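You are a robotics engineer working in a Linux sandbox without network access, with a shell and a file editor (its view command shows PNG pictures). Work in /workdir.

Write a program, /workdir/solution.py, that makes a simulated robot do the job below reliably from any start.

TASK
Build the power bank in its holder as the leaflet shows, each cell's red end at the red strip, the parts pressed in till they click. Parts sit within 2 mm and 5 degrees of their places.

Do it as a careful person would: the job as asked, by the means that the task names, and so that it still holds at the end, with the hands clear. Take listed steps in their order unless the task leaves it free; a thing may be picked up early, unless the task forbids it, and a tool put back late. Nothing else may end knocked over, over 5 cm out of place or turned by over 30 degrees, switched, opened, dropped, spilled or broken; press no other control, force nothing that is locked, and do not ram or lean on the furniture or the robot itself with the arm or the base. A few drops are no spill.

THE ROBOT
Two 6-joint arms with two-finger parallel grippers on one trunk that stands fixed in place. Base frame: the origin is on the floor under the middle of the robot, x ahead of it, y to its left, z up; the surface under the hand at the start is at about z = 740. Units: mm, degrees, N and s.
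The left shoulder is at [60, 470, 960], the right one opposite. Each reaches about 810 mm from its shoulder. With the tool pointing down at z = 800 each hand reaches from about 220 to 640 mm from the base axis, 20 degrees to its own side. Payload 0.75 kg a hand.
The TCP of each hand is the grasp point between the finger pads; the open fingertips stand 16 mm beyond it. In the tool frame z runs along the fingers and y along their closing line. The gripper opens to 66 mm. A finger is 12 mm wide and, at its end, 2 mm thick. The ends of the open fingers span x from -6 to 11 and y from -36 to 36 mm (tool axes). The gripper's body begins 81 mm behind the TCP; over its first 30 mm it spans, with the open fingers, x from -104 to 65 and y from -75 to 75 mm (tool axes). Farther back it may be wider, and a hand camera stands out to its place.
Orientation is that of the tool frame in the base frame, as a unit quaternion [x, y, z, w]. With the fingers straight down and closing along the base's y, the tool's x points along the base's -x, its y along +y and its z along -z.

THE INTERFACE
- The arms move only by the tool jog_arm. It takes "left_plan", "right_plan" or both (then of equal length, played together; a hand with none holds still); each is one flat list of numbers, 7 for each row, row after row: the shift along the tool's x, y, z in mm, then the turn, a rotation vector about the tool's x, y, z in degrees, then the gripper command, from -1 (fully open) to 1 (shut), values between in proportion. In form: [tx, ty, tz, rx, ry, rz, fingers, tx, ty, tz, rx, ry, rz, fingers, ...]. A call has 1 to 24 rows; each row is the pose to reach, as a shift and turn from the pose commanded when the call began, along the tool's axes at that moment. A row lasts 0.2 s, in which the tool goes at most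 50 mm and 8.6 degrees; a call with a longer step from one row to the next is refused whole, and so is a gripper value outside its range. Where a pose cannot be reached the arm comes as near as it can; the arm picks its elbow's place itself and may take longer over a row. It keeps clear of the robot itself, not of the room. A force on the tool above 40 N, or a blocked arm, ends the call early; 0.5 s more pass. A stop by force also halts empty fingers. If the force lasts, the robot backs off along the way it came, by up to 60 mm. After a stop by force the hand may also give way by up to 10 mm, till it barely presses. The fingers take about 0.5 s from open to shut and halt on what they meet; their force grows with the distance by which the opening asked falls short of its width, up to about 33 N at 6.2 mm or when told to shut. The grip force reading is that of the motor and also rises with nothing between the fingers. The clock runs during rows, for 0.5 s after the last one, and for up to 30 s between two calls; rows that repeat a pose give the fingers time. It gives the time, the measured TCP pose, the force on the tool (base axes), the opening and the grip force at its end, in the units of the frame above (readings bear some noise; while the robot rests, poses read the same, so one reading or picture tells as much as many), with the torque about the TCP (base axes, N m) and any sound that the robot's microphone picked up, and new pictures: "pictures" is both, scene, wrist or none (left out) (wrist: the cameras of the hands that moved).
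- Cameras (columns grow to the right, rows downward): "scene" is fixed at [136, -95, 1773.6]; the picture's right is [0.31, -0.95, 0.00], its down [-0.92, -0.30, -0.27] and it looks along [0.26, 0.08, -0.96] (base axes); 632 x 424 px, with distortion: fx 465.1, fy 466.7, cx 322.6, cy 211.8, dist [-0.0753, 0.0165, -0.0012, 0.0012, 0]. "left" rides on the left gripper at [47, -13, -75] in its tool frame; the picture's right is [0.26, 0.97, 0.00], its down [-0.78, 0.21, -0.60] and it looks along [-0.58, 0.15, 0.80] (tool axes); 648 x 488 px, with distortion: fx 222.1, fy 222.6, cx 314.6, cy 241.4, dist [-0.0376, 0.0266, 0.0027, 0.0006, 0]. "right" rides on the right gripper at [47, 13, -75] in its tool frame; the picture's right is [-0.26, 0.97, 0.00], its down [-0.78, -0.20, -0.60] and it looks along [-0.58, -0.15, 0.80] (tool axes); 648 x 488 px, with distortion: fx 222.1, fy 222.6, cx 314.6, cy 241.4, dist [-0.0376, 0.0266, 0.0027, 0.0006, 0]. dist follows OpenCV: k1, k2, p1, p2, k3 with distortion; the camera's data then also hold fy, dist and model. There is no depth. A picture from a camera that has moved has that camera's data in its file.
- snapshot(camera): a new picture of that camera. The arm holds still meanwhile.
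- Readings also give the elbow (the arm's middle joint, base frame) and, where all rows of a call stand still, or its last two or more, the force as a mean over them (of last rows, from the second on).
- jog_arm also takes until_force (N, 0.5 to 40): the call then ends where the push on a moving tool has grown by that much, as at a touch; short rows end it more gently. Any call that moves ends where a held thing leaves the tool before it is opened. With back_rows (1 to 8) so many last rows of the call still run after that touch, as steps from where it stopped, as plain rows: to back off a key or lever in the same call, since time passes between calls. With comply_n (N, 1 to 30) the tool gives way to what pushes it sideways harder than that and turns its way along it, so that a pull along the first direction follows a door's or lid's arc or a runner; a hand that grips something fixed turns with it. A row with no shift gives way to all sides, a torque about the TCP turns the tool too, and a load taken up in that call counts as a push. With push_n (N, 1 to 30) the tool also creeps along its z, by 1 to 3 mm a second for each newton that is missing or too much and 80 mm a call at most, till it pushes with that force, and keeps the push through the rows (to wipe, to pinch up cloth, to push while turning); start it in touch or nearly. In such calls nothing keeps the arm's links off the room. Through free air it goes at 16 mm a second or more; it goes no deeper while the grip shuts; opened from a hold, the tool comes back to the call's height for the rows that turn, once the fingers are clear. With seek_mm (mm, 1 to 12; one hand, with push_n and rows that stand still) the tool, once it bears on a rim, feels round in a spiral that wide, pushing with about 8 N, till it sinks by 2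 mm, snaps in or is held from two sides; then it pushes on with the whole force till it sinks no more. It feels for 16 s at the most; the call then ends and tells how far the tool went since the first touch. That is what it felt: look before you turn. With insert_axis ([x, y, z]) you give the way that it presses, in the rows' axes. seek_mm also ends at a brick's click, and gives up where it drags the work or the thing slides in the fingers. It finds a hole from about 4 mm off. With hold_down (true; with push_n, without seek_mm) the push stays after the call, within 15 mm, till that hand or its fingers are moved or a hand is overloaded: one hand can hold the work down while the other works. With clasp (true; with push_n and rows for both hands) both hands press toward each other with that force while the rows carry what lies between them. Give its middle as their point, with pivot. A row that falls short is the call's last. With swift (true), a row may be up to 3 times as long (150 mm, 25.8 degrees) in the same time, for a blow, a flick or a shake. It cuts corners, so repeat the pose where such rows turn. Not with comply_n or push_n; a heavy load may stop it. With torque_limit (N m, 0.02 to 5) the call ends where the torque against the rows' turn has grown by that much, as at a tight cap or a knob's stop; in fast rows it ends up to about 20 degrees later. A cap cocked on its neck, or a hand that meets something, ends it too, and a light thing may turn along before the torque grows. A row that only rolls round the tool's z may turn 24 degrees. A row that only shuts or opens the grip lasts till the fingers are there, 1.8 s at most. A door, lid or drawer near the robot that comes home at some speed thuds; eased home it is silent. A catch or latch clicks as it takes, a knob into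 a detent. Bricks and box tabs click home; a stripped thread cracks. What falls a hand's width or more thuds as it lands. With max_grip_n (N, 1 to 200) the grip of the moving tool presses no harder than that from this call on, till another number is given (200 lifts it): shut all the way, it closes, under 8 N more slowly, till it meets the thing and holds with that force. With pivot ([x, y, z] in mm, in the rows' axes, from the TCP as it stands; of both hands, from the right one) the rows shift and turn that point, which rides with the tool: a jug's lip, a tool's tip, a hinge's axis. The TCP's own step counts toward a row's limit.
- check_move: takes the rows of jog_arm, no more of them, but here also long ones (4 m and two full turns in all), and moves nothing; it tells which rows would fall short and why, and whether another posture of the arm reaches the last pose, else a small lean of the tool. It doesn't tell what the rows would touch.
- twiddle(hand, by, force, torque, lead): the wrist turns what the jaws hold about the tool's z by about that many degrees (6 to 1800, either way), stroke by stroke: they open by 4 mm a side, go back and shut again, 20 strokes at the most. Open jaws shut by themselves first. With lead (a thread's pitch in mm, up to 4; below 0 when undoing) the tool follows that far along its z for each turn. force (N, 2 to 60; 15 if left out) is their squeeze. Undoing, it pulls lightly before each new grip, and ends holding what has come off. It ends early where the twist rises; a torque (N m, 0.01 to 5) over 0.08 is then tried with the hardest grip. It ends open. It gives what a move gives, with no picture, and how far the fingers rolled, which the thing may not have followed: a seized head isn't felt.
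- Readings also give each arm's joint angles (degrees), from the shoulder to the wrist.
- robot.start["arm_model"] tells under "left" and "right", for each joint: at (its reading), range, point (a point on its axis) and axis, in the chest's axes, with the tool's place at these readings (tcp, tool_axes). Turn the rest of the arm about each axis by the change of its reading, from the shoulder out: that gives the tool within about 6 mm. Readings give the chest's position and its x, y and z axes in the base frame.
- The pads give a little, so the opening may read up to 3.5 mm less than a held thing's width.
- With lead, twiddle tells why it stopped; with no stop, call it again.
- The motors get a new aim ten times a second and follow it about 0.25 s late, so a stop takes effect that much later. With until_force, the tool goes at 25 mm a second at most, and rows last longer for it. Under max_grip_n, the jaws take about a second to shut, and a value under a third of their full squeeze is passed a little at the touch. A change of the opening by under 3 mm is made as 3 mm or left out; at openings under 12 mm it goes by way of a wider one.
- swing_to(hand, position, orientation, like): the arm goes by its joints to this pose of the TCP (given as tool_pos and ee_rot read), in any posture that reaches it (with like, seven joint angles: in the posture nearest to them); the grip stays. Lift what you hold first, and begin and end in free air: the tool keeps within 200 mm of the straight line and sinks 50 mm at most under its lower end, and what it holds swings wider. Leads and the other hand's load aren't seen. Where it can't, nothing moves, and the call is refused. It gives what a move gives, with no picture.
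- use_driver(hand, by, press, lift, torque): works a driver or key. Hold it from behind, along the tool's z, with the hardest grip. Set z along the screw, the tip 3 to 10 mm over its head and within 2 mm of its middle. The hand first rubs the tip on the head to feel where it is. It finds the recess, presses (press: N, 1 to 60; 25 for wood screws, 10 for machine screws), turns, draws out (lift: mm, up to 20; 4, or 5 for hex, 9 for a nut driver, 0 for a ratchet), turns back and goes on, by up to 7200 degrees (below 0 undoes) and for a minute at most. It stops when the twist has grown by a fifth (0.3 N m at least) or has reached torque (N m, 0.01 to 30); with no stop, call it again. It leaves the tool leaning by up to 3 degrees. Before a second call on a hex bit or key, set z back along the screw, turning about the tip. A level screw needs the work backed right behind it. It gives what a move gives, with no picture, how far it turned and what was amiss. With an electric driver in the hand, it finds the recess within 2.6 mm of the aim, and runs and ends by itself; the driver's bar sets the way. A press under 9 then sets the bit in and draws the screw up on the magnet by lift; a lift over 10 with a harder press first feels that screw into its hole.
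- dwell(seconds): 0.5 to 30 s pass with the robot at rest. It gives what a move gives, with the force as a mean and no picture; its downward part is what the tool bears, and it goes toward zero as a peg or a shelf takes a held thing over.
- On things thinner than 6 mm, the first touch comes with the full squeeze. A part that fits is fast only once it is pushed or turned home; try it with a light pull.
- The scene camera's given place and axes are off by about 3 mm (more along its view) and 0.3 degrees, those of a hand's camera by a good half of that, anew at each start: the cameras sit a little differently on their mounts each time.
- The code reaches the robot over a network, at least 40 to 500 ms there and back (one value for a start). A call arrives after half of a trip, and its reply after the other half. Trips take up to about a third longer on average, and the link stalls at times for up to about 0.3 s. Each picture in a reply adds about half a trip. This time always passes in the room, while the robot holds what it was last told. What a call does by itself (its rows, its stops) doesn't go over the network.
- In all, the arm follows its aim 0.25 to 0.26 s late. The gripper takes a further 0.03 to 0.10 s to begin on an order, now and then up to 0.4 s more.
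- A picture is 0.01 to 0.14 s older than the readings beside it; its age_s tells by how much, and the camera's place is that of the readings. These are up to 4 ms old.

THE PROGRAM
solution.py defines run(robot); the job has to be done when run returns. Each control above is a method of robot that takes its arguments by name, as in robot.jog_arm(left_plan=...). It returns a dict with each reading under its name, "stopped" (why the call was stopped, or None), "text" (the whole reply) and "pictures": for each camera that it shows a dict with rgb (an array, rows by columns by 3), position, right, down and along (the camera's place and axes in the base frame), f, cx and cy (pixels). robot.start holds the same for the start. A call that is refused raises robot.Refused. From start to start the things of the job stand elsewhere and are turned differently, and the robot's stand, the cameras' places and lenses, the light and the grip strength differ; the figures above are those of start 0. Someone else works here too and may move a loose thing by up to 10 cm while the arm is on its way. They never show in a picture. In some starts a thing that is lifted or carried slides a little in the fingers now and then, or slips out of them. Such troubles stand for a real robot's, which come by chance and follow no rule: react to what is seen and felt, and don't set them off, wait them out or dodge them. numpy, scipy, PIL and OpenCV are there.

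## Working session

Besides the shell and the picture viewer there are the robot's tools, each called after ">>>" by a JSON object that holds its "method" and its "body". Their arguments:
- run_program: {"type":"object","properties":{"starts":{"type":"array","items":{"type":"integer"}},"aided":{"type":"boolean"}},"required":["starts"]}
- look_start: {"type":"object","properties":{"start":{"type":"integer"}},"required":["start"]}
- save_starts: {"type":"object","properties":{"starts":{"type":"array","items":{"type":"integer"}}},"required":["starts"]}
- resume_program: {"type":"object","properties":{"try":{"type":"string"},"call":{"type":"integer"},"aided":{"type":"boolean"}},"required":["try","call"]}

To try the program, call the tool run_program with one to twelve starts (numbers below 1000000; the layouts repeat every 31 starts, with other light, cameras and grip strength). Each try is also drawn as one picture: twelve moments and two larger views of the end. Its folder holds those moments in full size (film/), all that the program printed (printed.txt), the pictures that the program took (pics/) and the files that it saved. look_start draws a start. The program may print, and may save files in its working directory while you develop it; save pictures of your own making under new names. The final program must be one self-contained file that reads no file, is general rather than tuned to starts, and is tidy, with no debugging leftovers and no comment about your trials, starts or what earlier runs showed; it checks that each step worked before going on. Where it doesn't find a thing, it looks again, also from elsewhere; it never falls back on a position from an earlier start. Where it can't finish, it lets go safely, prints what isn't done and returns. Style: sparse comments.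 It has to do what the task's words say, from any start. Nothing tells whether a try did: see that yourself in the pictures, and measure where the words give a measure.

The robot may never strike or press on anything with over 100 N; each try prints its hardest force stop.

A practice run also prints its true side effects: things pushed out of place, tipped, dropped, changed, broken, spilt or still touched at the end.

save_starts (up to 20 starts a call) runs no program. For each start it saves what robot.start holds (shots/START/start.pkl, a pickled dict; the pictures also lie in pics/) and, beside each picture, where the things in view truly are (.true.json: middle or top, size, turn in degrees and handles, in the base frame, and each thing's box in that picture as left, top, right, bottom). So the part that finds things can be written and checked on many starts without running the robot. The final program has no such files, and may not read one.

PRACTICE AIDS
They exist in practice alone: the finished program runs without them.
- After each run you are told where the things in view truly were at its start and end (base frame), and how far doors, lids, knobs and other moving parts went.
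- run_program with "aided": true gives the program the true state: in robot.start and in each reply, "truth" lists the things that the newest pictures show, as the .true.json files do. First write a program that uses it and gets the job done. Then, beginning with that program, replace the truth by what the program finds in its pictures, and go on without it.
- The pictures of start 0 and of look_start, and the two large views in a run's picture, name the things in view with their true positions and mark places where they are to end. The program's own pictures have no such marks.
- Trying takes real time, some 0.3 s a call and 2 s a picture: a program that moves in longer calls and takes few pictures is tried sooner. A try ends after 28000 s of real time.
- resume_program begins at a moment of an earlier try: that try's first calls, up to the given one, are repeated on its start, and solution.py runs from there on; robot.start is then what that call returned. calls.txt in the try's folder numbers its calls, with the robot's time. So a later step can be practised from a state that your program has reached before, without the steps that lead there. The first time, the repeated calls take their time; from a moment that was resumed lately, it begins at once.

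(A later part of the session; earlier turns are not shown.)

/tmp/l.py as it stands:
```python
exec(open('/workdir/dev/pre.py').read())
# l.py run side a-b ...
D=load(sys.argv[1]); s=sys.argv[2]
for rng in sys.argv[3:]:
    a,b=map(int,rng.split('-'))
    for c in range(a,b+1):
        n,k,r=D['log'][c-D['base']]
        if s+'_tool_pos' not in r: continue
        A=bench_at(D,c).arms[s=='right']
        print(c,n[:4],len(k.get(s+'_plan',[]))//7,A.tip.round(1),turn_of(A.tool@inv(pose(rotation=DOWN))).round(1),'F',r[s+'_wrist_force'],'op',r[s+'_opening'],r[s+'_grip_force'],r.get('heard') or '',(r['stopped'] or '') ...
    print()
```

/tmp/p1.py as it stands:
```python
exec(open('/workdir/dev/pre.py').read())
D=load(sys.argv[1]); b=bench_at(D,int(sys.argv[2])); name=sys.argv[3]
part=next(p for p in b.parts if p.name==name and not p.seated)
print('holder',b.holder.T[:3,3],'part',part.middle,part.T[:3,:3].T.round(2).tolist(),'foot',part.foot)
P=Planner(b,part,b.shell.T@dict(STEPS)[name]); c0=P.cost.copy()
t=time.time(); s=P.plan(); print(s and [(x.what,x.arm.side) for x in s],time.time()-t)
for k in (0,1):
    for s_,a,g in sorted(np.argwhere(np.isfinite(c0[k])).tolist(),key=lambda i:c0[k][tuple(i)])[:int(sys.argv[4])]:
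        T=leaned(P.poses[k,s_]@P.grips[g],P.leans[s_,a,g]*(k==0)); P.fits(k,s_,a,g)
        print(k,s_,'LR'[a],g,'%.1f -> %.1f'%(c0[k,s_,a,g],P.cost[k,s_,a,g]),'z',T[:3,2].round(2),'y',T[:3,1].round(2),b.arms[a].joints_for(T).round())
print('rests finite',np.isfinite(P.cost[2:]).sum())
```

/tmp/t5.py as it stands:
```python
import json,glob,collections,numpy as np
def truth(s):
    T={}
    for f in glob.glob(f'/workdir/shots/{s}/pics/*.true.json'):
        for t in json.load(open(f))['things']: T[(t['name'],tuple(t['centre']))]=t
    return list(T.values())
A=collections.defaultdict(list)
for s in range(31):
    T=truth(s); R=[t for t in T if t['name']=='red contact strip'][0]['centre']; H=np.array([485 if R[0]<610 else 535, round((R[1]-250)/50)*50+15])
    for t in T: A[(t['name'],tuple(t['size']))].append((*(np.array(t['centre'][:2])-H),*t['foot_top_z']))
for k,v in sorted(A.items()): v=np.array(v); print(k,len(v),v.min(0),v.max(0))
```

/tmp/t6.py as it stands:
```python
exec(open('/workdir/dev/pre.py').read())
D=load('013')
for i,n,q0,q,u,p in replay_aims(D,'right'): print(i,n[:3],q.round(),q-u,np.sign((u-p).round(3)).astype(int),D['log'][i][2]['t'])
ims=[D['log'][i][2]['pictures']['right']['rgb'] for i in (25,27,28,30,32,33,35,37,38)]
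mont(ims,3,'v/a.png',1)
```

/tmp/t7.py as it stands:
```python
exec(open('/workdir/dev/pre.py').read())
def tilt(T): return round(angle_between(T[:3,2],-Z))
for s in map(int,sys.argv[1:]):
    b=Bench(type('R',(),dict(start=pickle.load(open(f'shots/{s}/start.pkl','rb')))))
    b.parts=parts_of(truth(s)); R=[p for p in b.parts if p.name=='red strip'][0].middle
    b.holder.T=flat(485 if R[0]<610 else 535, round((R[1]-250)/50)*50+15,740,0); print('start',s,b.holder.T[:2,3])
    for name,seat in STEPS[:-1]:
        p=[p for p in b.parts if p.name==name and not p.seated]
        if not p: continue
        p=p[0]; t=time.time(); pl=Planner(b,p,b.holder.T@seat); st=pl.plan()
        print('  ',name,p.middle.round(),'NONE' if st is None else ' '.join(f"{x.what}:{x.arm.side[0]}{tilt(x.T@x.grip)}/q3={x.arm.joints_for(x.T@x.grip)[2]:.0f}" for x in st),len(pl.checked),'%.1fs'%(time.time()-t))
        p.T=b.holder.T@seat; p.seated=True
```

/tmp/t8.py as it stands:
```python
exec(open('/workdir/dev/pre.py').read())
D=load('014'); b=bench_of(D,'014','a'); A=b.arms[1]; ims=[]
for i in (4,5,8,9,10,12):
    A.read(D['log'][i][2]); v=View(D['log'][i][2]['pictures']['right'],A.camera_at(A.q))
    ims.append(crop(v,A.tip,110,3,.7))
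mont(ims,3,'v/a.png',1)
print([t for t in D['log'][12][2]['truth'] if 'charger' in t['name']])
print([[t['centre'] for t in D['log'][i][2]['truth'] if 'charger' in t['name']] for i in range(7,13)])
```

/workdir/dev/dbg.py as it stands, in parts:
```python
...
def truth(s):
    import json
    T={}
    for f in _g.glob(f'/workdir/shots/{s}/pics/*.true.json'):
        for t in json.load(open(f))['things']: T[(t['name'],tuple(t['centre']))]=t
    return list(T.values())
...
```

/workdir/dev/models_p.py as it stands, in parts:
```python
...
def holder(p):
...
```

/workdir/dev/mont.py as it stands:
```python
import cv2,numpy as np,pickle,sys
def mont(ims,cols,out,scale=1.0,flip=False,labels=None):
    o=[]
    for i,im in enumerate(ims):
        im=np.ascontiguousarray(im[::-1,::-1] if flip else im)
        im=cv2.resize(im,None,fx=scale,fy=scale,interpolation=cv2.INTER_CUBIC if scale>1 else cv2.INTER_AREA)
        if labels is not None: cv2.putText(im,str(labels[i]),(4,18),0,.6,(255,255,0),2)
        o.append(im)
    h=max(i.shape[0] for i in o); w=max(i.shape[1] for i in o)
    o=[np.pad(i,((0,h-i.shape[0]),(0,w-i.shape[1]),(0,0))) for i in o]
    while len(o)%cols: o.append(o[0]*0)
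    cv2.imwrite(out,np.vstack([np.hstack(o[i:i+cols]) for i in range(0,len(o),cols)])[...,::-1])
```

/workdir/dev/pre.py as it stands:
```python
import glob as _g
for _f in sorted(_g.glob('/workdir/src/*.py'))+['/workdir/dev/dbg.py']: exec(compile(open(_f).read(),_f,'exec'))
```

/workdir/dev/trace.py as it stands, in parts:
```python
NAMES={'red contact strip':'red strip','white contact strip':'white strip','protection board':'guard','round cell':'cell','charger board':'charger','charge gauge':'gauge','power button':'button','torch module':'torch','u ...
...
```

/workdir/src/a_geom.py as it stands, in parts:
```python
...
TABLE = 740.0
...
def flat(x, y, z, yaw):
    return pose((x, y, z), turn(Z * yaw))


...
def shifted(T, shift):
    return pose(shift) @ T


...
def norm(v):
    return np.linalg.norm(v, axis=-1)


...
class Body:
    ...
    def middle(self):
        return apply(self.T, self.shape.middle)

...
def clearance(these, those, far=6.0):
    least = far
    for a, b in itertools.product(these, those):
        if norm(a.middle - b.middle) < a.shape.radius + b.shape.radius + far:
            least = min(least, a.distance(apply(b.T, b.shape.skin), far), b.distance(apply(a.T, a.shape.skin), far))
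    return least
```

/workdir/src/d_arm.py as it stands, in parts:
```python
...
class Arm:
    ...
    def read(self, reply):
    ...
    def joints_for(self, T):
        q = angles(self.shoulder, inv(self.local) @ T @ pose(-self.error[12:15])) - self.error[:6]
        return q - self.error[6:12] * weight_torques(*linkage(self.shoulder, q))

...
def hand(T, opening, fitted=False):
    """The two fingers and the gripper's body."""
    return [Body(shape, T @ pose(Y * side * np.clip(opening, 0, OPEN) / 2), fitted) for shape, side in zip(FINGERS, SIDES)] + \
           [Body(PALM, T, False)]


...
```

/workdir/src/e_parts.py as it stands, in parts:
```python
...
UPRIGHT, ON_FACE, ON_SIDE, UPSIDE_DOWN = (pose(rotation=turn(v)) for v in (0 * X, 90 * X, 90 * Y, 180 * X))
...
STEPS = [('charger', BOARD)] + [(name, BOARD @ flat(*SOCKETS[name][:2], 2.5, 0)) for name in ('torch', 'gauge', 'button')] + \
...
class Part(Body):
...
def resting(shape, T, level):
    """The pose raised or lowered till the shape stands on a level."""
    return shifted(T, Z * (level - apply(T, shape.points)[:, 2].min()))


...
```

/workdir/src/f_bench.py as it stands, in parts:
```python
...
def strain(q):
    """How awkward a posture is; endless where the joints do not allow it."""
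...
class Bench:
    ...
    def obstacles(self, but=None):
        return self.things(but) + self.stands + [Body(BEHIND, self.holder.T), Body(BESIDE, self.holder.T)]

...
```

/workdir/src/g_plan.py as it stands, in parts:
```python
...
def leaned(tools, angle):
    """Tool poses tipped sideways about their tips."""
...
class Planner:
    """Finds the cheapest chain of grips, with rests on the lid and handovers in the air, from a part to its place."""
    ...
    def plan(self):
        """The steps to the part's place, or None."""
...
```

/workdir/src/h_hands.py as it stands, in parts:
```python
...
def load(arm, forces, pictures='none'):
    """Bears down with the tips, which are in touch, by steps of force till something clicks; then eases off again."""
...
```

>>> {"method": "run_program", "body": {"starts": [0,2,7,8,9,10], "aided": true}}

```text
start 0: the program ran to its end; ended at 1129 s after 345 calls; force stops 0; side effects: none; picture: runs/066_start0/film.png
truly, at the start (base frame, mm): red contact strip middle [578.0, 150.0, 754.0], turned -90.0 degrees; white contact strip middle [532.0, 150.0, 754.0], turned -90.0 degrees; protection board middle [436.0, -268.0, 754.0], turned -80.0 degrees; round cell middle [286.0, 220.0, 753.0], turned 79.0 degrees; round cell middle [376.0, 128.0, 757.0], turned 56.0 degrees; round cell middle [281.0, 99.0, 749.0], turned -178.0 degrees; round cell middle [433.0, 259.0, 749.0], turned -89.0 degrees; round cell middle [453.0, 150.0, 755.0], turned -90.0 degrees; round cell middle [398.0, 47.0, 749.0], turned -78.0 degrees; charger board middle [424.0, -354.0, 759.0], turned -84.0 degrees; charge gauge middle [594.0, -186.0, 745.0], turned 37.0 degrees; power button middle [577.0, -67.0, 744.0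], turned 90.0 degrees; torch module middle [627.0, -104.0, 745.0], turned 94.0 degrees; upper shell middle [321.0, -87.0, 767.0], turned -102.0 degrees; thumb nut middle [400.0, 295.0, 758.0], turned -90.0 degrees; rubber cushion middle [448.0, 295.0, 755.0], turned -90.0 degrees
truly, at the end (base frame, mm): red contact strip middle [578.0, 150.0, 754.0], turned -90.0 degrees; white contact strip middle [532.0, 150.0, 754.0], turned -90.0 degrees; protection board middle [436.0, -268.0, 754.0], turned -80.0 degrees; round cell middle [286.0, 220.0, 753.0], turned 79.0 degrees; round cell middle [376.0, 128.0, 757.0], turned 56.0 degrees; round cell middle [281.0, 99.0, 749.0], turned -178.0 degrees; round cell middle [433.0, 259.0, 749.0], turned -89.0 degrees; round cell middle [453.0, 150.0, 755.0], turned -90.0 degrees; round cell middle [398.0, 47.0, 749.0], turned -78.0 degrees; charger board middle [485.0, -156.0, 762.0], turned -90.0 degrees; charge gauge middle [322.0, -117.0, 779.0], turned -82.0 degrees; power button middle [577.0, -67.0, 744.0], turned 90.0 degrees; torch module middle [511.0, -160.0, 767.0], turned 89.0 degrees; upper shell middle [321.0, -87.0, 767.0], turned -102.0 degrees; thumb nut middle [400.0, 445.0, 758.0], turned -90.0 degrees; thumb nut middle [400.0, 395.0, 758.0], turned -90.0 degrees
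138 SETBACK in pick the gauge is not where it was
148 SETBACK in pick right hand out of reach, approached as far as the arm can
161 SETBACK in pick right hand out of reach, approached as far as the arm can
180 SETBACK in pick right hand out of reach, approached as far as the arm can
199 SETBACK in pick right hand out of reach, approached as far as the arm can
212 SETBACK in pick right hand out of reach, approached as far as the arm can
231 SETBACK in pick right hand out of reach, approached as far as the arm can
244 SETBACK in pick right hand out of reach, approached as far as the arm can
257 SETBACK in pick right hand out of reach, approached as far as the arm can
270 SETBACK in pick right hand out of reach, approached as far as the arm can
283 SETBACK in pick right hand out of reach, approached as far as the arm can
296 SETBACK in pick right hand out of reach, approached as far as the arm can
309 SETBACK in pick right hand out of reach, approached as far as the arm can
328 SETBACK in pick right hand out of reach, approached as far as the arm can
341 SETBACK in pick right hand out of reach, approached as far as the arm can
Stopped, since too many setbacks. Not put in: gauge, button, guard, red strip, white strip, cell, cell, cell, cell, cell, cell, lid.
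steps ch64 to117 | calls 345 cpu 72

start 2: the program ran to its end; ended at 509 s after 137 calls; force stops 0; side effects: none; picture: runs/066_start2/film.png
truly, at the start (base frame, mm): red contact strip middle [659.0, 247.0, 754.0], turned -90.0 degrees; white contact strip middle [613.0, 247.0, 754.0], turned -90.0 degrees; protection board middle [656.0, -185.0, 754.0], turned -93.0 degrees; round cell middle [400.0, 313.0, 755.0], turned 149.0 degrees; round cell middle [467.0, 223.0, 757.0], turned 153.0 degrees; round cell middle [331.0, 217.0, 749.0], turned -171.0 degrees; round cell middle [535.0, 302.0, 755.0], turned -90.0 degrees; round cell middle [534.0, 248.0, 755.0], turned -90.0 degrees; round cell middle [547.0, 165.0, 755.0], turned 79.0 degrees; charger board middle [625.0, -267.0, 759.0], turned -96.0 degrees; charge gauge middle [409.0, -277.0, 745.0], turned -107.0 degrees; power button middle [553.0, -198.0, 750.0], turned 138.0 degrees; torch module middle [544.0, -158.0, 751.0], turned -173.0 degrees; upper shell middle [359.0, 29.0, 767.0], turned -95.0 degrees; parts board middle [359.0, 29.0, 756.0], turned -93.0 degrees; lower shell middle [535.0, 15.0, 762.0], turned -90.0 degrees
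truly, at the end (base frame, mm): red contact strip middle [659.0, 247.0, 754.0], turned -90.0 degrees; white contact strip middle [613.0, 247.0, 754.0], turned -90.0 degrees; round cell middle [400.0, 313.0, 755.0], turned 149.0 degrees; round cell middle [467.0, 223.0, 757.0], turned 153.0 degrees; round cell middle [331.0, 217.0, 749.0], turned -171.0 degrees; round cell middle [535.0, 302.0, 755.0], turned -90.0 degrees; round cell middle [534.0, 248.0, 755.0], turned -90.0 degrees; round cell middle [547.0, 165.0, 755.0], turned 79.0 degrees; charger board middle [535.0, -56.0, 762.0], turned -90.0 degrees; charge gauge middle [409.0, -277.0, 745.0], turned -107.0 degrees; power button middle [553.0, -198.0, 751.0], turned 88.0 degrees; upper shell middle [359.0, 29.0, 767.0], turned -95.0 degrees; thumb nut middle [450.0, 445.0, 758.0], turned -90.0 degrees; thumb nut middle [450.0, 495.0, 758.0], turned -90.0 degrees; thumb nut middle [450.0, 395.0, 758.0], turned -90.0 degrees; thumb nut middle [450.0, 545.0, 758.0], turned -90.0 degrees
86 SETBACK in rest stopped in row 23 (right hand): the held thing left the tool; the commanded pose is now the measured one
Stopped, since no torch was found. Not put in: torch, gauge, button, guard, red strip, white strip, cell, cell, cell, cell, cell, cell, lid.
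steps ch70 | calls 137 cpu 114

start 7: the program ran to its end; ended at 2249 s after 981 calls; force stops 1, the hardest at 44 N; side effects: none; picture: runs/066_start7/film.png
truly, at the start (base frame, mm): red contact strip middle [639.0, 203.0, 754.0], turned -91.0 degrees; white contact strip middle [593.0, 204.0, 754.0], turned -91.0 degrees; protection board middle [524.0, -246.0, 754.0], turned -108.0 degrees; round cell middle [322.0, 182.0, 749.0], turned -146.0 degrees; round cell middle [416.0, 207.0, 755.0], turned 89.0 degrees; round cell middle [416.0, 124.0, 755.0], turned 104.0 degrees; round cell middle [515.0, 259.0, 755.0], turned -91.0 degrees; round cell middle [514.0, 205.0, 755.0], turned -91.0 degrees; round cell middle [530.0, 100.0, 752.0], turned 130.0 degrees; charger board middle [473.0, -317.0, 759.0], turned -111.0 degrees; charge gauge middle [505.0, -202.0, 751.0], turned 168.0 degrees; power button middle [387.0, -320.0, 750.0], turned -144.0 degrees; torch module middle [332.0, 20.0, 745.0], turned -50.0 degrees; upper shell middle [420.0, -23.0, 767.0], turned -81.0 degrees; parts board middle [445.0, -258.0, 747.0], turned -108.0 degrees; lower shell middle [535.0, -35.0, 762.0], turned -90.0 degrees
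truly, at the end (base frame, mm): red contact strip middle [569.0, -15.0, 767.0], turned -90.0 degrees; white contact strip middle [501.0, -15.0, 767.0], turned -90.0 degrees; protection board middle [535.0, -85.0, 767.0], turned 180.0 degrees; round cell middle [345.0, 223.0, 749.0], turned 35.0 degrees; round cell middle [342.0, 131.0, 752.0], turned -50.0 degrees; round cell middle [535.0, -48.0, 768.0], turned -90.0 degrees; round cell middle [514.0, 260.0, 755.0], turned -91.0 degrees; round cell middle [535.0, -70.0, 768.0], turned -90.0 degrees; round cell middle [345.0, 185.0, 752.0], turned 69.0 degrees; charger board middle [535.0, -107.0, 762.0], turned -90.0 degrees; charge gauge middle [535.0, -99.0, 769.0], turned -89.0 degrees; torch module middle [561.0, -111.0, 767.0], turned -90.0 degrees; upper shell middle [403.0, 32.0, 767.0], turned -78.0 degrees; thumb nut middle [450.0, 445.0, 758.0], turned -90.0 degrees; thumb nut middle [450.0, 495.0, 758.0], turned -90.0 degrees; thumb nut middle [450.0, 395.0, 758.0], turned -90.0 degrees
246 SETBACK in seat the button does not go in
257 SETBACK in pick the button is not where it was
344 SETBACK in seat the button does not go in
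370 SETBACK in pick the button is not where it was
394 SETBACK in pick the button is not where it was
472 SETBACK in seat the button does not go in
483 SETBACK in pick the button is not where it was
504 SETBACK in pick the button is not where it was
531 SETBACK in pick the button is not where it was
796 SETBACK in pick the cell is not where it was
866 SETBACK in pick the cell is not where it was
890 SETBACK in pick the cell is not where it was
911 SETBACK in pick the cell is not where it was
962 SETBACK in check_grip the cell is not in the fingers as it should be
976 SETBACK in pick right hand out of reach, approached as far as the arm can
Stopped, since too many setbacks. Not put in: cell, cell, cell, cell, lid.
steps ch74 to122 ga164 bu621 gu659 re731 wh775 ce849 ce950 | calls 981 cpu 140

start 8: the program ran to its end; ended at 1855 s after 805 calls; force stops 2, the hardest at 40 N; side effects: none; picture: runs/066_start8/film.png
truly, at the start (base frame, mm): red contact strip middle [628.0, 200.0, 754.0], turned -90.0 degrees; white contact strip middle [582.0, 200.0, 754.0], turned -90.0 degrees; protection board middle [595.0, -254.0, 754.0], turned -95.0 degrees; round cell middle [334.0, 251.0, 752.0], turned -127.0 degrees; round cell middle [405.0, 200.0, 755.0], turned 90.0 degrees; round cell middle [334.0, 157.0, 749.0], turned -27.0 degrees; round cell middle [503.0, 254.0, 755.0], turned -90.0 degrees; round cell middle [503.0, 200.0, 755.0], turned -90.0 degrees; round cell middle [515.0, 112.0, 755.0], turned 27.0 degrees; charger board middle [561.0, -335.0, 759.0], turned -99.0 degrees; charge gauge middle [362.0, -150.0, 745.0], turned -149.0 degrees; power button middle [425.0, 23.0, 744.0], turned -166.0 degrees; torch module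 middle [640.0, -108.0, 745.0], turned 40.0 degrees; upper shell middle [348.0, -18.0, 767.0], turned -98.0 degrees; parts board middle [348.0, -18.0, 756.0], turned -96.0 degrees; thumb nut middle [450.0, 345.0, 758.0], turned -90.0 degrees
truly, at the end (base frame, mm): upper shell middle [535.0, -35.0, 773.0], turned -90.0 degrees; rubber cushion middle [498.0, 495.0, 755.0], turned -90.0 degrees; rubber cushion middle [498.0, 445.0, 755.0], turned -90.0 degrees; thumb nut middle [450.0, 345.0, 758.0], turned -90.0 degrees; rubber cushion middle [498.0, 395.0, 755.0], turned -90.0 degrees; stop peg middle [542.0, 495.0, 760.0], turned -90.0 degrees; stop peg middle [542.0, 445.0, 760.0], turned -90.0 degrees; stop peg middle [542.0, 395.0, 760.0], turned -90.0 degrees; rubber cushion middle [498.0, 345.0, 755.0], turned -90.0 degrees; parts board middle [540.0, 420.0, 748.0], turned -90.0 degrees; stop peg middle [542.0, 345.0, 760.0], turned -90.0 degrees; parts board middle [518.0, -283.0, 747.0], turned -95.0 degrees; clamp base middle [525.0, 645.0, 770.0], turned -90.0 degrees; parts board middle [508.0, 200.0, 746.0], turned -90.0 degrees; gold phone middle [415.0, 822.0, 758.0], turned 2.0 degrees
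258 SETBACK in seat the button does not go in
The power bank is built.
steps ch75 to129 ga173 bu299 gu337 re406 wh451 ce502 ce552 ce602 ce637 ce668 ce699 li801 | calls 805 cpu 99

start 9: the program ran to its end; ended at 1072 s after 451 calls; force stops 3, the hardest at 42 N; side effects: none; picture: runs/066_start9/film.png
truly, at the start (base frame, mm): red contact strip middle [577.0, 188.0, 754.0], turned -88.0 degrees; white contact strip middle [532.0, 186.0, 754.0], turned -88.0 degrees; protection board middle [546.0, -247.0, 754.0], turned -91.0 degrees; round cell middle [278.0, 281.0, 749.0], turned -27.0 degrees; round cell middle [292.0, 143.0, 753.0], turned -104.0 degrees; round cell middle [322.0, 35.0, 749.0], turned 91.0 degrees; round cell middle [450.0, 237.0, 755.0], turned -88.0 degrees; round cell middle [452.0, 183.0, 755.0], turned -88.0 degrees; round cell middle [513.0, 143.0, 755.0], turned -155.0 degrees; charger board middle [517.0, -329.0, 759.0], turned -95.0 degrees; charge gauge middle [432.0, -317.0, 751.0], turned -137.0 degrees; power button middle [391.0, 8.0, 744.0], turned -147.0 degrees; torch module middle [411.0, -58.0, 745.0], turned 167.0 degrees; upper shell middle [317.0, -59.0, 767.0], turned -87.0 degrees; lower shell middle [485.0, -35.0, 762.0], turned -90.0 degrees; parts board middle [473.0, -280.0, 747.0], turned -91.0 degrees
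truly, at the end (base frame, mm): red contact strip middle [519.0, -14.0, 767.0], turned -90.0 degrees; white contact strip middle [451.0, -15.0, 767.0], turned -90.0 degrees; protection board middle [484.0, -84.0, 767.0], turned 0.0 degrees; round cell middle [278.0, 281.0, 749.0], turned -27.0 degrees; round cell middle [292.0, 143.0, 753.0], turned -103.0 degrees; round cell middle [322.0, 35.0, 749.0], turned 91.0 degrees; round cell middle [452.0, 237.0, 755.0], turned -88.0 degrees; round cell middle [453.0, 182.0, 755.0], turned -88.0 degrees; round cell middle [509.0, 141.0, 755.0], turned -157.0 degrees; charger board middle [485.0, -107.0, 762.0], turned -90.0 degrees; charge gauge middle [485.0, -99.0, 768.0], turned -90.0 degrees; torch module middle [511.0, -111.0, 767.0], turned 90.0 degrees; upper shell middle [317.0, -59.0, 767.0], turned -87.0 degrees; thumb nut middle [400.0, 495.0, 758.0], turned -90.0 degrees; thumb nut middle [400.0, 445.0, 758.0], turned -90.0 degrees; thumb nut middle [400.0, 395.0, 758.0], turned -90.0 degrees
136 SETBACK in pick the gauge is not where it was
291 SETBACK in seat the button does not go in
443 FETCHED
445 FETCHED
Stopped, since there is no way to take the cell to its place. Not put in: cell, cell, cell, cell, cell, cell, lid.
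steps ch69 to110 ga199 bu331 gu358 re397 wh441 | calls 451 cpu 118

start 10: the program ran to its end; ended at 1755 s after 686 calls; force stops 0; side effects: none; picture: runs/066_start10/film.png
truly, at the start (base frame, mm): red contact strip middle [578.0, 250.0, 754.0], turned -90.0 degrees; white contact strip middle [532.0, 250.0, 754.0], turned -90.0 degrees; protection board middle [549.0, -209.0, 754.0], turned -91.0 degrees; round cell middle [409.0, 308.0, 755.0], turned 167.0 degrees; round cell middle [355.0, 250.0, 755.0], turned 90.0 degrees; round cell middle [335.0, 105.0, 749.0], turned 102.0 degrees; round cell middle [453.0, 304.0, 755.0], turned -90.0 degrees; round cell middle [474.0, 248.0, 757.0], turned 67.0 degrees; round cell middle [470.0, 147.0, 752.0], turned -62.0 degrees; charger board middle [521.0, -291.0, 759.0], turned -95.0 degrees; charge gauge middle [390.0, -58.0, 745.0], turned 26.0 degrees; power button middle [663.0, -272.0, 744.0], turned -22.0 degrees; torch module middle [316.0, -267.0, 745.0], turned -66.0 degrees; upper shell middle [310.0, -35.0, 767.0], turned -92.0 degrees; parts board middle [460.0, 250.0, 746.0], turned -90.0 degrees; thumb nut middle [400.0, 395.0, 758.0], turned -90.0 degrees
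truly, at the end (base frame, mm): upper shell middle [485.0, 15.0, 773.0], turned -90.0 degrees; thumb nut middle [400.0, 445.0, 758.0], turned -90.0 degrees; thumb nut middle [400.0, 495.0, 758.0], turned -90.0 degrees; thumb nut middle [400.0, 395.0, 758.0], turned -90.0 degrees; thumb nut middle [400.0, 545.0, 758.0], turned -90.0 degrees; rubber cushion middle [448.0, 445.0, 755.0], turned -90.0 degrees; rubber cushion middle [448.0, 495.0, 755.0], turned -90.0 degrees; stop peg middle [492.0, 445.0, 760.0], turned -90.0 degrees; stop peg middle [492.0, 495.0, 760.0], turned -90.0 degrees; rubber cushion middle [448.0, 395.0, 755.0], turned -90.0 degrees; rubber cushion middle [448.0, 545.0, 755.0], turned -90.0 degrees; stop peg middle [492.0, 395.0, 760.0], turned -90.0 degrees; stop peg middle [492.0, 545.0, 760.0], turned -90.0 degrees; parts board middle [490.0, 470.0, 748.0], turned -90.0 degrees; cross bar middle [535.0, 470.0, 759.0], turned 0.0 degrees; cross bar middle [579.0, 470.0, 759.0], turned 0.0 degrees
244 SETBACK in seat the button does not go in
509 SET DOWN
509 FETCHED
595 SET DOWN
595 FETCHED
The power bank is built.
steps ch70 to117 ga169 bu286 gu317 re359 wh390 ce426 ce457 ce492 ce539 ce582 ce626 li682 | calls 686 cpu 117
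```

```bash
cd /workdir; awk '$1>=117 && $1<=165' runs/066_start0/trace.txt | cut -c1-170 | grep -v look; python - <<'EOF'
exec(open('/workdir/dev/pre.py').read())
D=load('066_start0')
for c in (147,148,161):
    n,k,r=D['log'][c]; print(c,n,[x for x in r if 'reach' in x],r['right_joint angles'],r['right_tool_pos'],r['right_elbow'])
    print([r[x] for x in r if 'reach' in x])
EOF
python /tmp/l.py 066_start0 right 143-148; python /tmp/p1.py 066_start9 443 cell 3; awk '$1>=441' runs/066_start9/trace.txt | cut -c1-170 | grep -v look | head -8
```

```text
117 DONE torch
124 EXAMINE gauge True [ 594.4 -176.3  745.2] z[0.78 0.62 0.  ] h128 true [ 594 -186  745] t90 y37 740-751
124 PLAN gauge pick:r/12@0 rest:r/12@0 pick:r/54@0 seat:r/36@0
125  refit [-0.3  0.3 -0.7] [-0.  0. -0.] sc 0.98 sh 0.88 [ 594.1 -176.   744.6] z[ 0.79  0.62 -0.  ] h128 true [ 594 -186  745] t90 y37 740-751
126  refit [-0.1 -0.  -0.2] [ 0.  0. -0.] sc 1.01 sh 0.93 [ 594.  -176.   744.4] z[ 0.79  0.62 -0.  ] h128 true [ 594 -186  745] t90 y37 740-751
131  hold d [-0.4 -0.1 -0.2] [ 0.  0. -0.] sh 0.94 op 24.8 true [ 594 -188  781] t90 y31 775-786
131  picked
131 PLAN gauge rest:r/12@0 pick:r/54@0 seat:r/36@0
132  bearing True [-0.9  1.   0.2] sh 0.69 rel [-167.9   29.1   33.2] [69.  68.9 67.8] sh 0.79 true [ 326 -118  795] t90 y-107 789-800
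136 PLAN gauge pick:r/54@0 seat:r/36@0
138  refit [ 1.6 -2.5  1.4] [-0. -0.  0.] sc 0.38 sh 0.68 [ 320.5 -114.5  779.3] z[ 1.   -0.03  0.  ] h88 true [ 322 -117  779] t90 y-82 773-784
138 SETBACK in pick the gauge is not where it was
145 EXAMINE gauge True [ 320.6 -112.2  777.5] z[-1.    0.02 -0.  ] h-91 true [ 322 -117  779] t90 y-82 773-784
145 PLAN gauge pick:r/36@0 rest:r/54@0 pick:r/12@0 seat:r/12@0
147  refit [-1.9 -0.6 -0.1] [-0.  0. -0.] sc 0.88 sh 0.85 [ 318.7 -112.8  777.4] z[-1.    0.03  0.  ] h88 true [ 322 -117  779] t90 y-82 773-784
148 SETBACK in pick right hand out of reach, approached as far as the arm can
157 EXAMINE gauge True [ 319.3 -111.4  777.1] z[-1.    0.03 -0.  ] h-92 true [ 322 -117  779] t90 y-82 773-784
157 PLAN gauge pick:r/36@0 rest:r/54@0 pick:r/12@0 seat:r/12@0
160  refit [-0.5 -1.2  0.2] [-0.  0.  0.] sc 0.86 sh 0.84 [ 318.7 -112.5  777.3] z[-1.    0.03  0.  ] h88 true [ 322 -117  779] t90 y-82 773-784
161 SETBACK in pick right hand out of reach, approached as far as the arm can
147 jog_arm [] [70.0, 19.6, 0.0, 119.5, -53.3, 44.3, -61.4] [296.2, -148.1, 833.3] [114.0, -322.9, 1222.9]
[]
148 jog_arm ['right hand out of reach, approached as far as the arm can'] [69.2, 25.0, 0.0, 114.1, -53.8, 43.7, -61.6] [309.8, -126.7, 817.2] [123.9, -300.8, 1207.1]
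["row 8 (row 8: the arm would meet the robot's body; short by 4.0 mm and 0.0 degrees)"]
161 jog_arm ['right hand out of reach, approached as far as the arm can'] [69.4, 24.9, 0.0, 114.3, -53.3, 44.0, -62.2] [307.4, -128.0, 816.5] [124.0, -301.2, 1206.9]
["row 8 (row 8: the arm would meet the robot's body; short by 4.0 mm and 0.0 degrees)"]
143 jog_ 11 [ 310.1 -116.3  805.8] [  -2.    12.6 -155.1] F [-7.2, -6.1, 0.6] op 49.7 0.1  
144 jog_ 24 [ 317.5 -120.4  819.9] [-14.2 -10.7  98.7] F [-0.2, -2.7, 2.4] op 49.7 0.1  
145 jog_ 17 [ 317.6 -110.   807. ] [-12.1 -24.6  38.4] F [-1.0, -2.9, 3.1] op 49.7 0.1  
146 jog_ 24 [ 304.6 -129.9  828.8] [-51.7  -5.5 159.9] F [1.9, 2.3, 3.2] op 49.7 0.1  
147 jog_ 5 [ 301.  -135.6  821.5] [-55.7   0.4 170. ] F [0.5, 0.2, 2.6] op 49.7 0.1  
148 jog_ 11 [ 313.9 -114.1  805. ] [-55.8   0.2 170. ] F [-5.2, -12.2, 10.6] op 34.9 0.0  

holder [492.99 -31.5  740.  ] part [519.55 146.23 755.73] [[-0.43, 0.9, -0.0], [-0.9, -0.43, 0.0], [-0.0, 0.0, 1.0]] foot 746.7063852523783
[('pick', 'left'), ('seat', 'left')] 0.04494047164916992
0 0 L 67 0.2 -> 3.4 z [ 0.06 -0.13 -0.99] y [-0.9  -0.43  0.  ] [ -34.   50.   68.   -5.   56. -149.]
0 0 L 65 0.2 -> 4.3 z [ 0. -0. -1.] y [-0.9  -0.43  0.  ] [ -36.   55.   57.    0.   69. -153.]
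0 0 L 69 0.3 -> 2.7 z [ 0.12 -0.25 -0.96] y [-0.9  -0.43  0.  ] [ -32.   46.   77.  -12.   45. -141.]
1 0 L 58 0.8 -> 1.6 z [ 0.34  0.   -0.94] y [ 0.01 -1.   -0.  ] [-51.  54.  59.  19.  56. 118.]
1 0 L 56 1.6 -> 2.4 z [ 0.47  0.01 -0.88] y [ 0.01 -1.   -0.  ] [-53.  52.  66.  30.  49. 107.]
1 1 L 60 1.6 -> 2.9 z [ 0.21 -0.16 -0.96] y [ 0.02 -0.98  0.17] [-46.  52.  62.   3.  51. 128.]
rests finite 19984
441  confirmed 0.77 true [451 -15 767] t0 y-90 758-775
441 DONE white strip
442 EXAMINE cell True [329.5  38.5 746.6] z[ 0.01 -0.    1.  ] h-179 true [322  35 749] t49 y91 736-762
442 PLAN cell None
443 EXAMINE cell True [329.6  38.4 746.2] z[ 0.01 -0.    1.  ] h-179 true [322  35 749] t49 y91 736-762
443 PLAN cell None
443 FETCHED
444 EXAMINE cell True [329.6  38.3 746.5] z[0.02 0.   1.  ] h-179 true [322  35 749] t49 y91 736-762
```

```bash
cd /workdir; cat dev/dbg.py; ls /tmp/*.py; grep -l "true.json" dev/*.py /tmp/*.py; ls shots/9 shots/9/pics; python -c "
import json;d=json.load(open('/workdir/shots/9/pics/000_scene.true.json'));print(str(d)[:700])"
```

```text
import sys,pickle,time; sys.path.insert(0,'/workdir/dev')
from mont import mont
import numpy as np, cv2
np.set_printoptions(precision=2,suppress=True,linewidth=200)
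def overlay(view,bodies,scale=2,crop=None,gam=.7,m=None):
    im=(255*(view.rgb.clip(0,255)/255.)**gam).astype(np.uint8)
    im=cv2.resize(im,None,fx=scale,fy=scale,interpolation=cv2.INTER_CUBIC)
    if m is None: m=view.edge_points(bodies,3000); good=np.ones(len(m['n']),bool)
    else: good=m['good']
    px=(view.pixels(m['n'])+.5)*scale-.5
    for p,g in zip(px,good): cv2.circle(im,tuple(int(round(v*16)) for v in p),8,(255,255,0) if g else (255,0,255),-1,cv2.LINE_8,4)
    if crop is not None:
        c,w,h=crop; c=view.project(c)*scale; x=int(np.clip(c[0]-w/2,0,im.shape[1]-w)); y=int(np.clip(c[1]-h/2,0,im.shape[0]-h)); im=im[y:y+h,x:x+w]
    return im
def paramfit(build,p,keys,fits,pick,prior=2.0):
    """one Gauss-Newton step on shape parameters with the fits' freedoms eliminated; build(p)->list of shapes, pick(body)->index or None"""
    base=build(p); D=[]
    for k in keys:
        q=type(p)(p); q[k]+=1e-3; D.append([(a.points-b.points)/1e-3 for a,b in zip(build(q),base)])
    H=np.eye(len(keys))/prior**2; g=np.zeros(len(keys))
    for fit in fits:
        Js,Ks,r,w=[],[],[],[]
        for m in fit.matches:
            K=np.zeros((len(m['J']),len(keys)))
            for b,body in enumerate(m['bodies']):
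                j=pick(body)
                if j is None: continue
                i=m['body']==b; s=body.shape; e=m['edge'][i]; u=(s.span[e,0]+(s.span[e,1]-s.span[e,0])*m['u'][i])[:,None]
                for k in range(len(keys)):
                    d=D[k][j][s.ends[e,0]]*(1-u)+D[k][j][s.ends[e,1]]*u
                    K[i,k]=((d@body.T[:3,:3].T)*m['pull'][i]).sum(1)
            ww=m['quality']*np.exp(-.5*(m['miss']/1.0)**2); t=ww.sum(1)
            Js.append(m['J']);Ks.append(K);r.append((ww*m['miss']).sum(1)/(t+1e-9));w.append(m['weight']*t/(t+.15))
        if not Js: continue
        J,K,r,w=map(np.concatenate,(Js,Ks,r,w))
        A=(J.T*w)@J+np.eye(J.shape[1]); B=(J.T*w)@K
        H+=(K.T*w)@K-B.T@np.linalg.solve(A,B); g+=(K.T*w)@r-B.T@np.linalg.solve(A,(J.T*w)@r-fit.theta)
    d=np.linalg.solve(H,g)
    for k,v in zip(keys,d): p[k]=float(p[k]+v)
    return dict(zip(keys,np.sqrt(np.diag(np.linalg.inv(H)))))
def show(p,sd=None): print(','.join(f'{k}={v:.2f}'+(f'[{sd[k]:.1f}]' if sd and sd.get(k,0)>.1 else '') for k,v in p.items()))
def crop(view,c,half,scale,gam=.8):
    p=view.project(np.array(c,float)); M=np.array([[-scale,0,(p[0]+half)*scale],[0,-scale,(p[1]+half)*scale]])
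    return cv2.warpAffine((255*(view.rgb.clip(0,255)/255.)**gam).astype(np.uint8),M,(int(2*half*scale),)*2,flags=cv2.INTER_CUBIC)
class P(dict):
    __getattr__=dict.__getitem__
def arm_of(reply,side):
    class R: start=reply
    return Arm(R,side)
def replay_aims(D,side):
    """yields (index,name,q before,q,aim,previous row's aim)"""
    A=arm_of(D['log'][0][2],side); T=linkage(A.shoulder,A.q)[2]
    for i,(n,k,r) in enumerate(D['log']):
        if n=='swing_to' and k['hand']==side: prev=T; T=pose(k['position'],Rotation.from_quat(k['orientation']).as_matrix())
        elif n=='jog_arm' and side+'_plan' in k:
            rows=np.reshape(k[side+'_plan'],(-1,7)); Ts=[T]+[T@pose(x[:3],turn(x[3:6])) for x in rows]; T=Ts[-1]
            prev=next((t for t in Ts[::-1] if max(gap(t,T))>1e-3),T)
        else: continue
        q0=A.q; A.read(r); yield i,n,q0,A.q,angles(A.shoulder,T),angles(A.shoulder,prev)
        if r['stopped']: T=linkage(A.shoulder,A.q)[2]
NAMES={'red contact strip':'red strip','white contact strip':'white strip','protection board':'guard','round cell':'cell','charger board':'charger','charge gauge':'gauge','power button':'button','torch module':'torch','upper shell':'lid'}
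def truth(s):
    import json
    T={}
    for f in _g.glob(f'/workdir/shots/{s}/pics/*.true.json'):
        for t in json.load(open(f))['things']: T[(t['name'],tuple(t['centre']))]=t
    return list(T.values())
def rundir(run): return _g.glob('/workdir/runs/'+(run if '_' in str(run) else '%03d_*'%int(run)))[0]
class Pic(dict):
    def __getitem__(s,k):
        v=dict.__getitem__(s,k)
        return (cv2.imread(s.file)[...,::-1].copy() if v is None else cv2.imdecode(v,1) if v.ndim<3 else v) if k=='rgb' else v
def load(run):
    D=pickle.load(open(rundir(run)+'/log.pkl','rb'))
    files={c:sorted(_g.glob(rundir(run)+'/pics/*_%s.png'%c),key=lambda f:int(f.split('/')[-1].split('_')[0])) for c in ('left','right','scene')}
    for i,(_,_,r) in list(enumerate(D['log']))[::-1]:
        for c,p in r.get('pictures',{}).items():
            r['pictures'][c]=p=Pic(p); p.file=files[c].pop() if files[c] else None
    if os.path.exists(rundir(run)+'/states.pkl'): D['states']=pickle.load(open(rundir(run)+'/states.pkl','rb'))
    return D
exec(open('/workdir/dev/rec.py').read())
def bench_at(D,call):
    b=Bench(type('R',(),dict(start=D['log'][0][2],Refused=KeyError))); restore(b,D['states'][call])
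    for a in b.arms: a.reply=D['log'][call-D['base']][2]
    return b
def bench_of(D,run,name):
    b=Bench(type('R',(),dict(start=D['log'][0][2],Refused=KeyError))); restore(b,pickle.load(open(rundir(run)+f'/{name}.pkl','rb'))); return b
def views_of(D,b,idx):
    out=[]
    for k,i in idx:
        if k=='scene': continue
        A=b.arms[k=='right']; r=D['log'][i][2]; A.read(r); v=View(r['pictures'][k],A.camera_at(A.q),fingers=hand(A.tool,A.opening)[:2]); v.side=k; out.append(v)
    return out
def ortho(v,T,hx,hy,z,s=3):
    g=np.stack(np.meshgrid(np.arange(hy,-hy,-1/s),np.arange(hx,-hx,-1/s))[::-1],-1); P=apply(T,np.concatenate([g,np.full(g.shape[:2]+(1,),z)],-1))
    return cv2.remap(v.rgb,v.project(P).astype(np.float32),None,cv2.INTER_CUBIC)
/tmp/a.py
/tmp/a1.py
/tmp/a10.py
/tmp/a2.py
/tmp/a3.py
/tmp/a4.py
/tmp/a5.py
/tmp/a6.py
/tmp/a7.py
/tmp/a8.py
/tmp/a9.py
/tmp/b.py
/tmp/b1.py
/tmp/b2.py
/tmp/b3.py
/tmp/ba.py
/tmp/c.py
/tmp/c1.py
/tmp/c2.py
/tmp/cfg.py
/tmp/f1.py
/tmp/fin.py
/tmp/h1.py
/tmp/h2.py
/tmp/h3.py
/tmp/h4.py
/tmp/h5.py
/tmp/h6.py
/tmp/i_lid_tips.py
/tmp/l.py
/tmp/m.py
/tmp/o.py
/tmp/p1.py
/tmp/p2.py
/tmp/q.py
/tmp/s1.py
/tmp/s2.py
/tmp/s3.py
/tmp/s4.py
/tmp/s5.py
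/tmp/st.py
/tmp/t.py
/tmp/t1.py
/tmp/t10.py
/tmp/t11.py
/tmp/t12.py
/tmp/t13.py
/tmp/t2.py
/tmp/t3.py
/tmp/t4.py
/tmp/t5.py
/tmp/t6.py
/tmp/t7.py
/tmp/t8.py
/tmp/t9.py
/tmp/v.py
dev/dbg.py
/tmp/c.py
/tmp/t4.py
/tmp/t5.py
shots/9:
pics
start.pkl

shots/9/pics:
000_left.json
000_left.png
000_left.true.json
000_right.json
000_right.png
000_right.true.json
000_scene.json
000_scene.png
000_scene.true.json
{'time_s': 0.0, 'things': [{'name': 'red contact strip', 'centre': [577.0, 188.0, 754.0], 'size': [130.0, 2.0, 17.0], 'yaw': -88.0, 'tilt': 0, 'foot_top_z': [746.0, 763.0], 'box': [248, 111, 303, 133]}, {'name': 'white contact strip', 'centre': [532.0, 186.0, 754.0], 'size': [130.0, 2.0, 17.0], 'yaw': -88.0, 'tilt': 10, 'foot_top_z': [746.0, 763.0], 'box': [252, 132, 295, 150]}, {'name': 'protection board', 'centre': [546.0, -247.0, 754.0], 'size': [60.0, 3.0, 17.0], 'yaw': -91.0, 'tilt': 0, 'foot_top_z': [746.0, 763.0], 'box': [439, 201, 467, 214]}, {'name': 'round cell', 'centre': [278.0, 281.0, 749.0], 'size': [18.0, 65.0, 18.0], 'yaw': -27.0, 'tilt': 0, 'foot_top_z': [740.0, 758.0], 'box
```

```bash
cd /workdir; cat /tmp/c.py | head -60; python - <<'EOF'
exec(open('/workdir/dev/pre.py').read())
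for t in truth(9):
    if t['name'] in NAMES or t['name'] in ('parts board','lower shell'): print(t['name'],t['centre'],t['size'],t['yaw'],t['tilt'],t['foot_top_z'])
EOF
```

```text
import json,glob
T={}
for s in range(34):
    seen={}
    for c in ('scene','left','right'):
        for t in json.load(open(f'shots/{s}/pics/000_{c}.true.json'))['things']:
            seen[(t['name'],tuple(t['centre']))]=t
    T[s]=list(seen.values())
names=sorted({t['name'] for s in T for t in T[s]})
print(names)
for n in ['upper shell','charger board','protection board','red contact strip','charge gauge','power button','torch module']+[n for n in names if 'lower' in n or 'hold' in n]:
    print(n)
    out=[]
    for s in T:
        for t in T[s]:
            if t['name']==n: out.append(f"{s}:{[int(x) for x in t['centre']]} y{int(t['yaw'])} t{t['tilt']} z{[int(x) for x in t['foot_top_z']]}")
    print('; '.join(out))
keys=set()
for s in T:
    for t in T[s]: keys|=set(t)
print(keys)
red contact strip [577.0, 188.0, 754.0] [130.0, 2.0, 17.0] -88.0 0 [746.0, 763.0]
white contact strip [532.0, 186.0, 754.0] [130.0, 2.0, 17.0] -88.0 10 [746.0, 763.0]
protection board [546.0, -247.0, 754.0] [60.0, 3.0, 17.0] -91.0 0 [746.0, 763.0]
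round cell [278.0, 281.0, 749.0] [18.0, 65.0, 18.0] -27.0 0 [740.0, 758.0]
round cell [292.0, 143.0, 753.0] [18.0, 65.0, 18.0] -104.0 170 [739.0, 767.0]
round cell [322.0, 35.0, 749.0] [18.0, 65.0, 18.0] 91.0 49 [736.0, 762.0]
round cell [450.0, 237.0, 755.0] [18.0, 65.0, 18.0] -88.0 3 [746.0, 765.0]
round cell [452.0, 183.0, 755.0] [18.0, 65.0, 18.0] -88.0 3 [746.0, 765.0]
round cell [513.0, 143.0, 755.0] [18.0, 65.0, 18.0] -155.0 96 [745.0, 765.0]
charger board [517.0, -329.0, 759.0] [30.0, 66.0, 8.0] -95.0 0 [755.0, 763.0]
charge gauge [432.0, -317.0, 751.0] [11.0, 26.0, 16.0] -137.0 90 [746.0, 757.0]
power button [391.0, 8.0, 744.0] [9.0, 9.0, 17.0] -147.0 90 [740.0, 749.0]
torch module [411.0, -58.0, 745.0] [12.0, 10.0, 14.0] 167.0 90 [740.0, 750.0]
upper shell [317.0, -59.0, 767.0] [184.0, 78.0, 13.0] -87.0 0 [760.0, 773.0]
lower shell [485.0, -35.0, 762.0] [184.0, 78.0, 12.0] -90.0 0 [756.0, 768.0]
parts board [473.0, -280.0, 747.0] [170.0, 200.0, 15.0] -91.0 0 [740.0, 755.0]
```

```bash
cd /workdir; grep -h "EXAMINE button" runs/066*/trace.txt | grep t90 | cut -c1-120 | awk 'NR%5==1' | head -4; cat > dev/lay.py <<'EOF'
def true_bench(s):
    st=pickle.load(open(f'/workdir/shots/{s}/start.pkl','rb'))
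    b=Bench(type('R',(),dict(start=st,Refused=KeyError))); Tr=truth(s)
    for t in Tr:
        n=NAMES.get(t['name']); c=np.array(t['centre'],float); y=t['yaw']
        if t['name']=='lower shell': b.holder.T=b.shell.T=flat(*c[:2],TABLE,0)
        if t['name']=='parts board':
            sz=sorted(t['size'][:2])
            if sz==[170,200] and c[1]<0: b.parts.append(Part('short tray',flat(*c[:2],TABLE,y+90)))
            elif sz==[170,300]: b.parts.append(Part('long tray',flat(*c[:2],TABLE,y+90)))
        if not n: continue
        R={'cell':flat(0,0,0,y+90),'charger':flat(0,0,0,y+90),'lid':flat(0,0,0,y+90),'gauge':flat(0,0,0,y+90)@ON_FACE,'torch':flat(0,0,0,y+90)@ON_SIDE,'button':flat(0,0,0,y+90)@ON_FACE}.get(n,flat(0,0,0,y))
        p=Part(n,R); p.T=shifted(R,c-p.middle)
        if p.kind.small: p.T=resting(p.shape,p.T,t['foot_top_z'][0] if t['foot_top_z'][0]>741 else TABLE)
        b.parts.append(p)
    return b
EOF
cat > /tmp/lay1.py <<'EOF'
exec(open('/workdir/dev/pre.py').read()); exec(open('/workdir/dev/lay.py').read())
for s in map(int,sys.argv[1:]) if sys.argv[1:] else range(31):
    b=true_bench(s); out=[]
    for name,place in STEPS[:-1]:
        loose=sorted([p for p in b.parts if p.name==name and not p.seated],key=lambda p:norm(p.middle-b.holder.middle))
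        if not loose: out.append('no '+name); continue
        for p in loose:
            P=Planner(b,p,b.shell.T@place); st=P.plan()
            if st: break
        if not st: out.append('NONE %s %s'%(name,p.middle.round().astype(int)))
        else:
            worst=max(strain(x.arm.joints_for(leaned(x.T@x.grip,x.lean))) for x in st)
            T=leaned(st[0].T@st[0].grip,st[0].lean); h=hand(T,st[0].width+p.kind.room); room=clearance(h[:2],b.obstacles(p))
            if worst>6 or room<1.5 or len(st)>4: out.append('%s(%d s%.0f r%.1f)'%(name,len(st),worst,room))
        p.T=b.shell.T@place; p.seated=True
    print(s,b.holder.T[:2,3],len(b.parts),'; '.join(out),flush=True)
EOF
python /tmp/lay1.py
```

```text
171 EXAMINE button True [ 662.5 -270.4  744.5] z[ 0.93 -0.38 -0.  ] h68 true [ 663 -272  744] t90 y-22 740-749
377 EXAMINE button True [322.3   4.3 744.5] z[-0.98  0.22 -0.  ] h-102 true [317   4 745] t90 y78 739-750
508 EXAMINE button False [404.6  10.3 776.8] z[-1.    0.05  0.  ] h-93 true [362 -75 745] t90 y138 740-749
200 EXAMINE button True [399.2   9.7 744.5] z[-0.84 -0.54 -0.  ] h-57 true [391   8 744] t90 y-147 740-749
0 [520.   0.] 14 NONE button [577 -67 744]
1 [520.   0.] 15 
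2 [535.  15.] 14 
3 [535. -35.] 14 NONE gauge [644 -74 745]
4 [485.  65.] 15 
5 [520.   0.] 15 NONE torch [570 -53 745]
6 [520.   0.] 14 
7 [535. -35.] 15 
8 [520.   0.] 14 
9 [485. -35.] 15 NONE cell [322  35 749]
10 [520.   0.] 15 
11 [520.   0.] 15 torch(4 s1 r1.3)
12 [485.  65.] 15 
13 [520.   0.] 15 
14 [520.   0.] 15 
15 [535. -35.] 15 
16 [520.   0.] 15 
17 [520.   0.] 15 
18 [ 535. -135.] 15 
19 [535. -35.] 15 NONE gauge [624 -18 745]; button(4 s1 r1.1)
20 [520.   0.] 15 NONE gauge [595  28 745]; NONE button [569 -89 744]
21 [520.   0.] 14 NONE button [625  34 744]; NONE cell [464  67 749]
22 [520.   0.] 15 
23 [520.   0.] 14 
24 [535.  65.] 15 gauge(4 s1 r1.4); NONE cell [417 156 749]
25 [520.   0.] 16 NONE button [552 -71 750]
26 [485.  15.] 15 
27 [520.   0.] 15 
28 [520.   0.] 15 
29 [535. -35.] 14 
30 [520.   0.] 13 NONE gauge [642  64 745]; no button
```

```bash
cd /workdir; ./e <<'EOF'
sub('dev/lay.py',"    for t in Tr:\n","""    nb=[t for t in Tr if t['name']=='parts board' and t['centre'][2]==748 and t['yaw']==-90 and t['centre'][0] in (490,540)]
    if nb: b.holder.T=b.shell.T=flat(nb[0]['centre'][0]-5,nb[0]['centre'][1]-455,TABLE,0)
    for t in Tr:
""")
EOF
python /tmp/lay1.py
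```

```text
0 [520.   0.] 14 NONE button [577 -67 744]
1 [520.   0.] 15 
2 [535.  15.] 14 
3 [535. -35.] 14 NONE gauge [644 -74 745]
4 [485.  65.] 15 
5 [520.   0.] 15 NONE torch [570 -53 745]
6 [520.   0.] 14 
7 [535. -35.] 15 
8 [520.   0.] 14 
9 [485. -35.] 15 NONE cell [322  35 749]
10 [520.   0.] 15 
11 [520.   0.] 15 torch(4 s1 r1.3)
12 [485.  65.] 15 
13 [520.   0.] 15 
14 [520.   0.] 15 
15 [535. -35.] 15 
16 [520.   0.] 15 
17 [520.   0.] 15 
18 [ 535. -135.] 15 
19 [535. -35.] 15 NONE gauge [624 -18 745]; button(4 s1 r1.1)
20 [520.   0.] 15 NONE gauge [595  28 745]; NONE button [569 -89 744]
21 [520.   0.] 14 NONE button [625  34 744]; NONE cell [464  67 749]
22 [520.   0.] 15 
23 [520.   0.] 14 
24 [535.  65.] 15 gauge(4 s1 r1.4); NONE cell [417 156 749]
25 [520.   0.] 16 NONE button [552 -71 750]
26 [485.  15.] 15 
27 [520.   0.] 15 
28 [520.   0.] 15 
29 [535. -35.] 14 
30 [520.   0.] 13 NONE gauge [642  64 745]; no button
```

```bash
cd /workdir; python - <<'EOF'
exec(open('/workdir/dev/pre.py').read())
for s in (0,1,5,6,8,10,9):
    print(s,[(t['name'][:12],[int(x) for x in t['centre'][:2]]) for t in truth(s) if t['name'] not in NAMES and t['name'] not in('parts board',)][:3], [[int(x) for x in t['centre']] for t in truth(s) if t['name']=='parts board'])
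EOF
grep -n "holder" /tmp/t4.py /tmp/t5.py /tmp/t6.py /tmp/t7.py /tmp/t8.py| head -5
```

```text
0 [('thumb nut', [400, 295]), ('rubber cushi', [448, 295])] []
1 [('thumb nut', [450, 345])] [[511, 189, 746]]
5 [('thumb nut', [400, 445])] [[455, 315, 746]]
6 [('gold phone', [415, 822]), ('orange pad', [415, 918])] []
8 [('thumb nut', [450, 345])] [[348, -18, 756]]
10 [('thumb nut', [400, 395])] [[460, 250, 746]]
9 [('lower shell', [485, -35])] [[473, -280, 747]]
/tmp/t7.py:6:    b.holder.T=flat(485 if R[0]<610 else 535, round((R[1]-250)/50)*50+15,740,0); print('start',s,b.holder.T[:2,3])
/tmp/t7.py:10:        p=p[0]; t=time.time(); pl=Planner(b,p,b.holder.T@seat); st=pl.plan()
/tmp/t7.py:12:        p.T=b.holder.T@seat; p.seated=True
```

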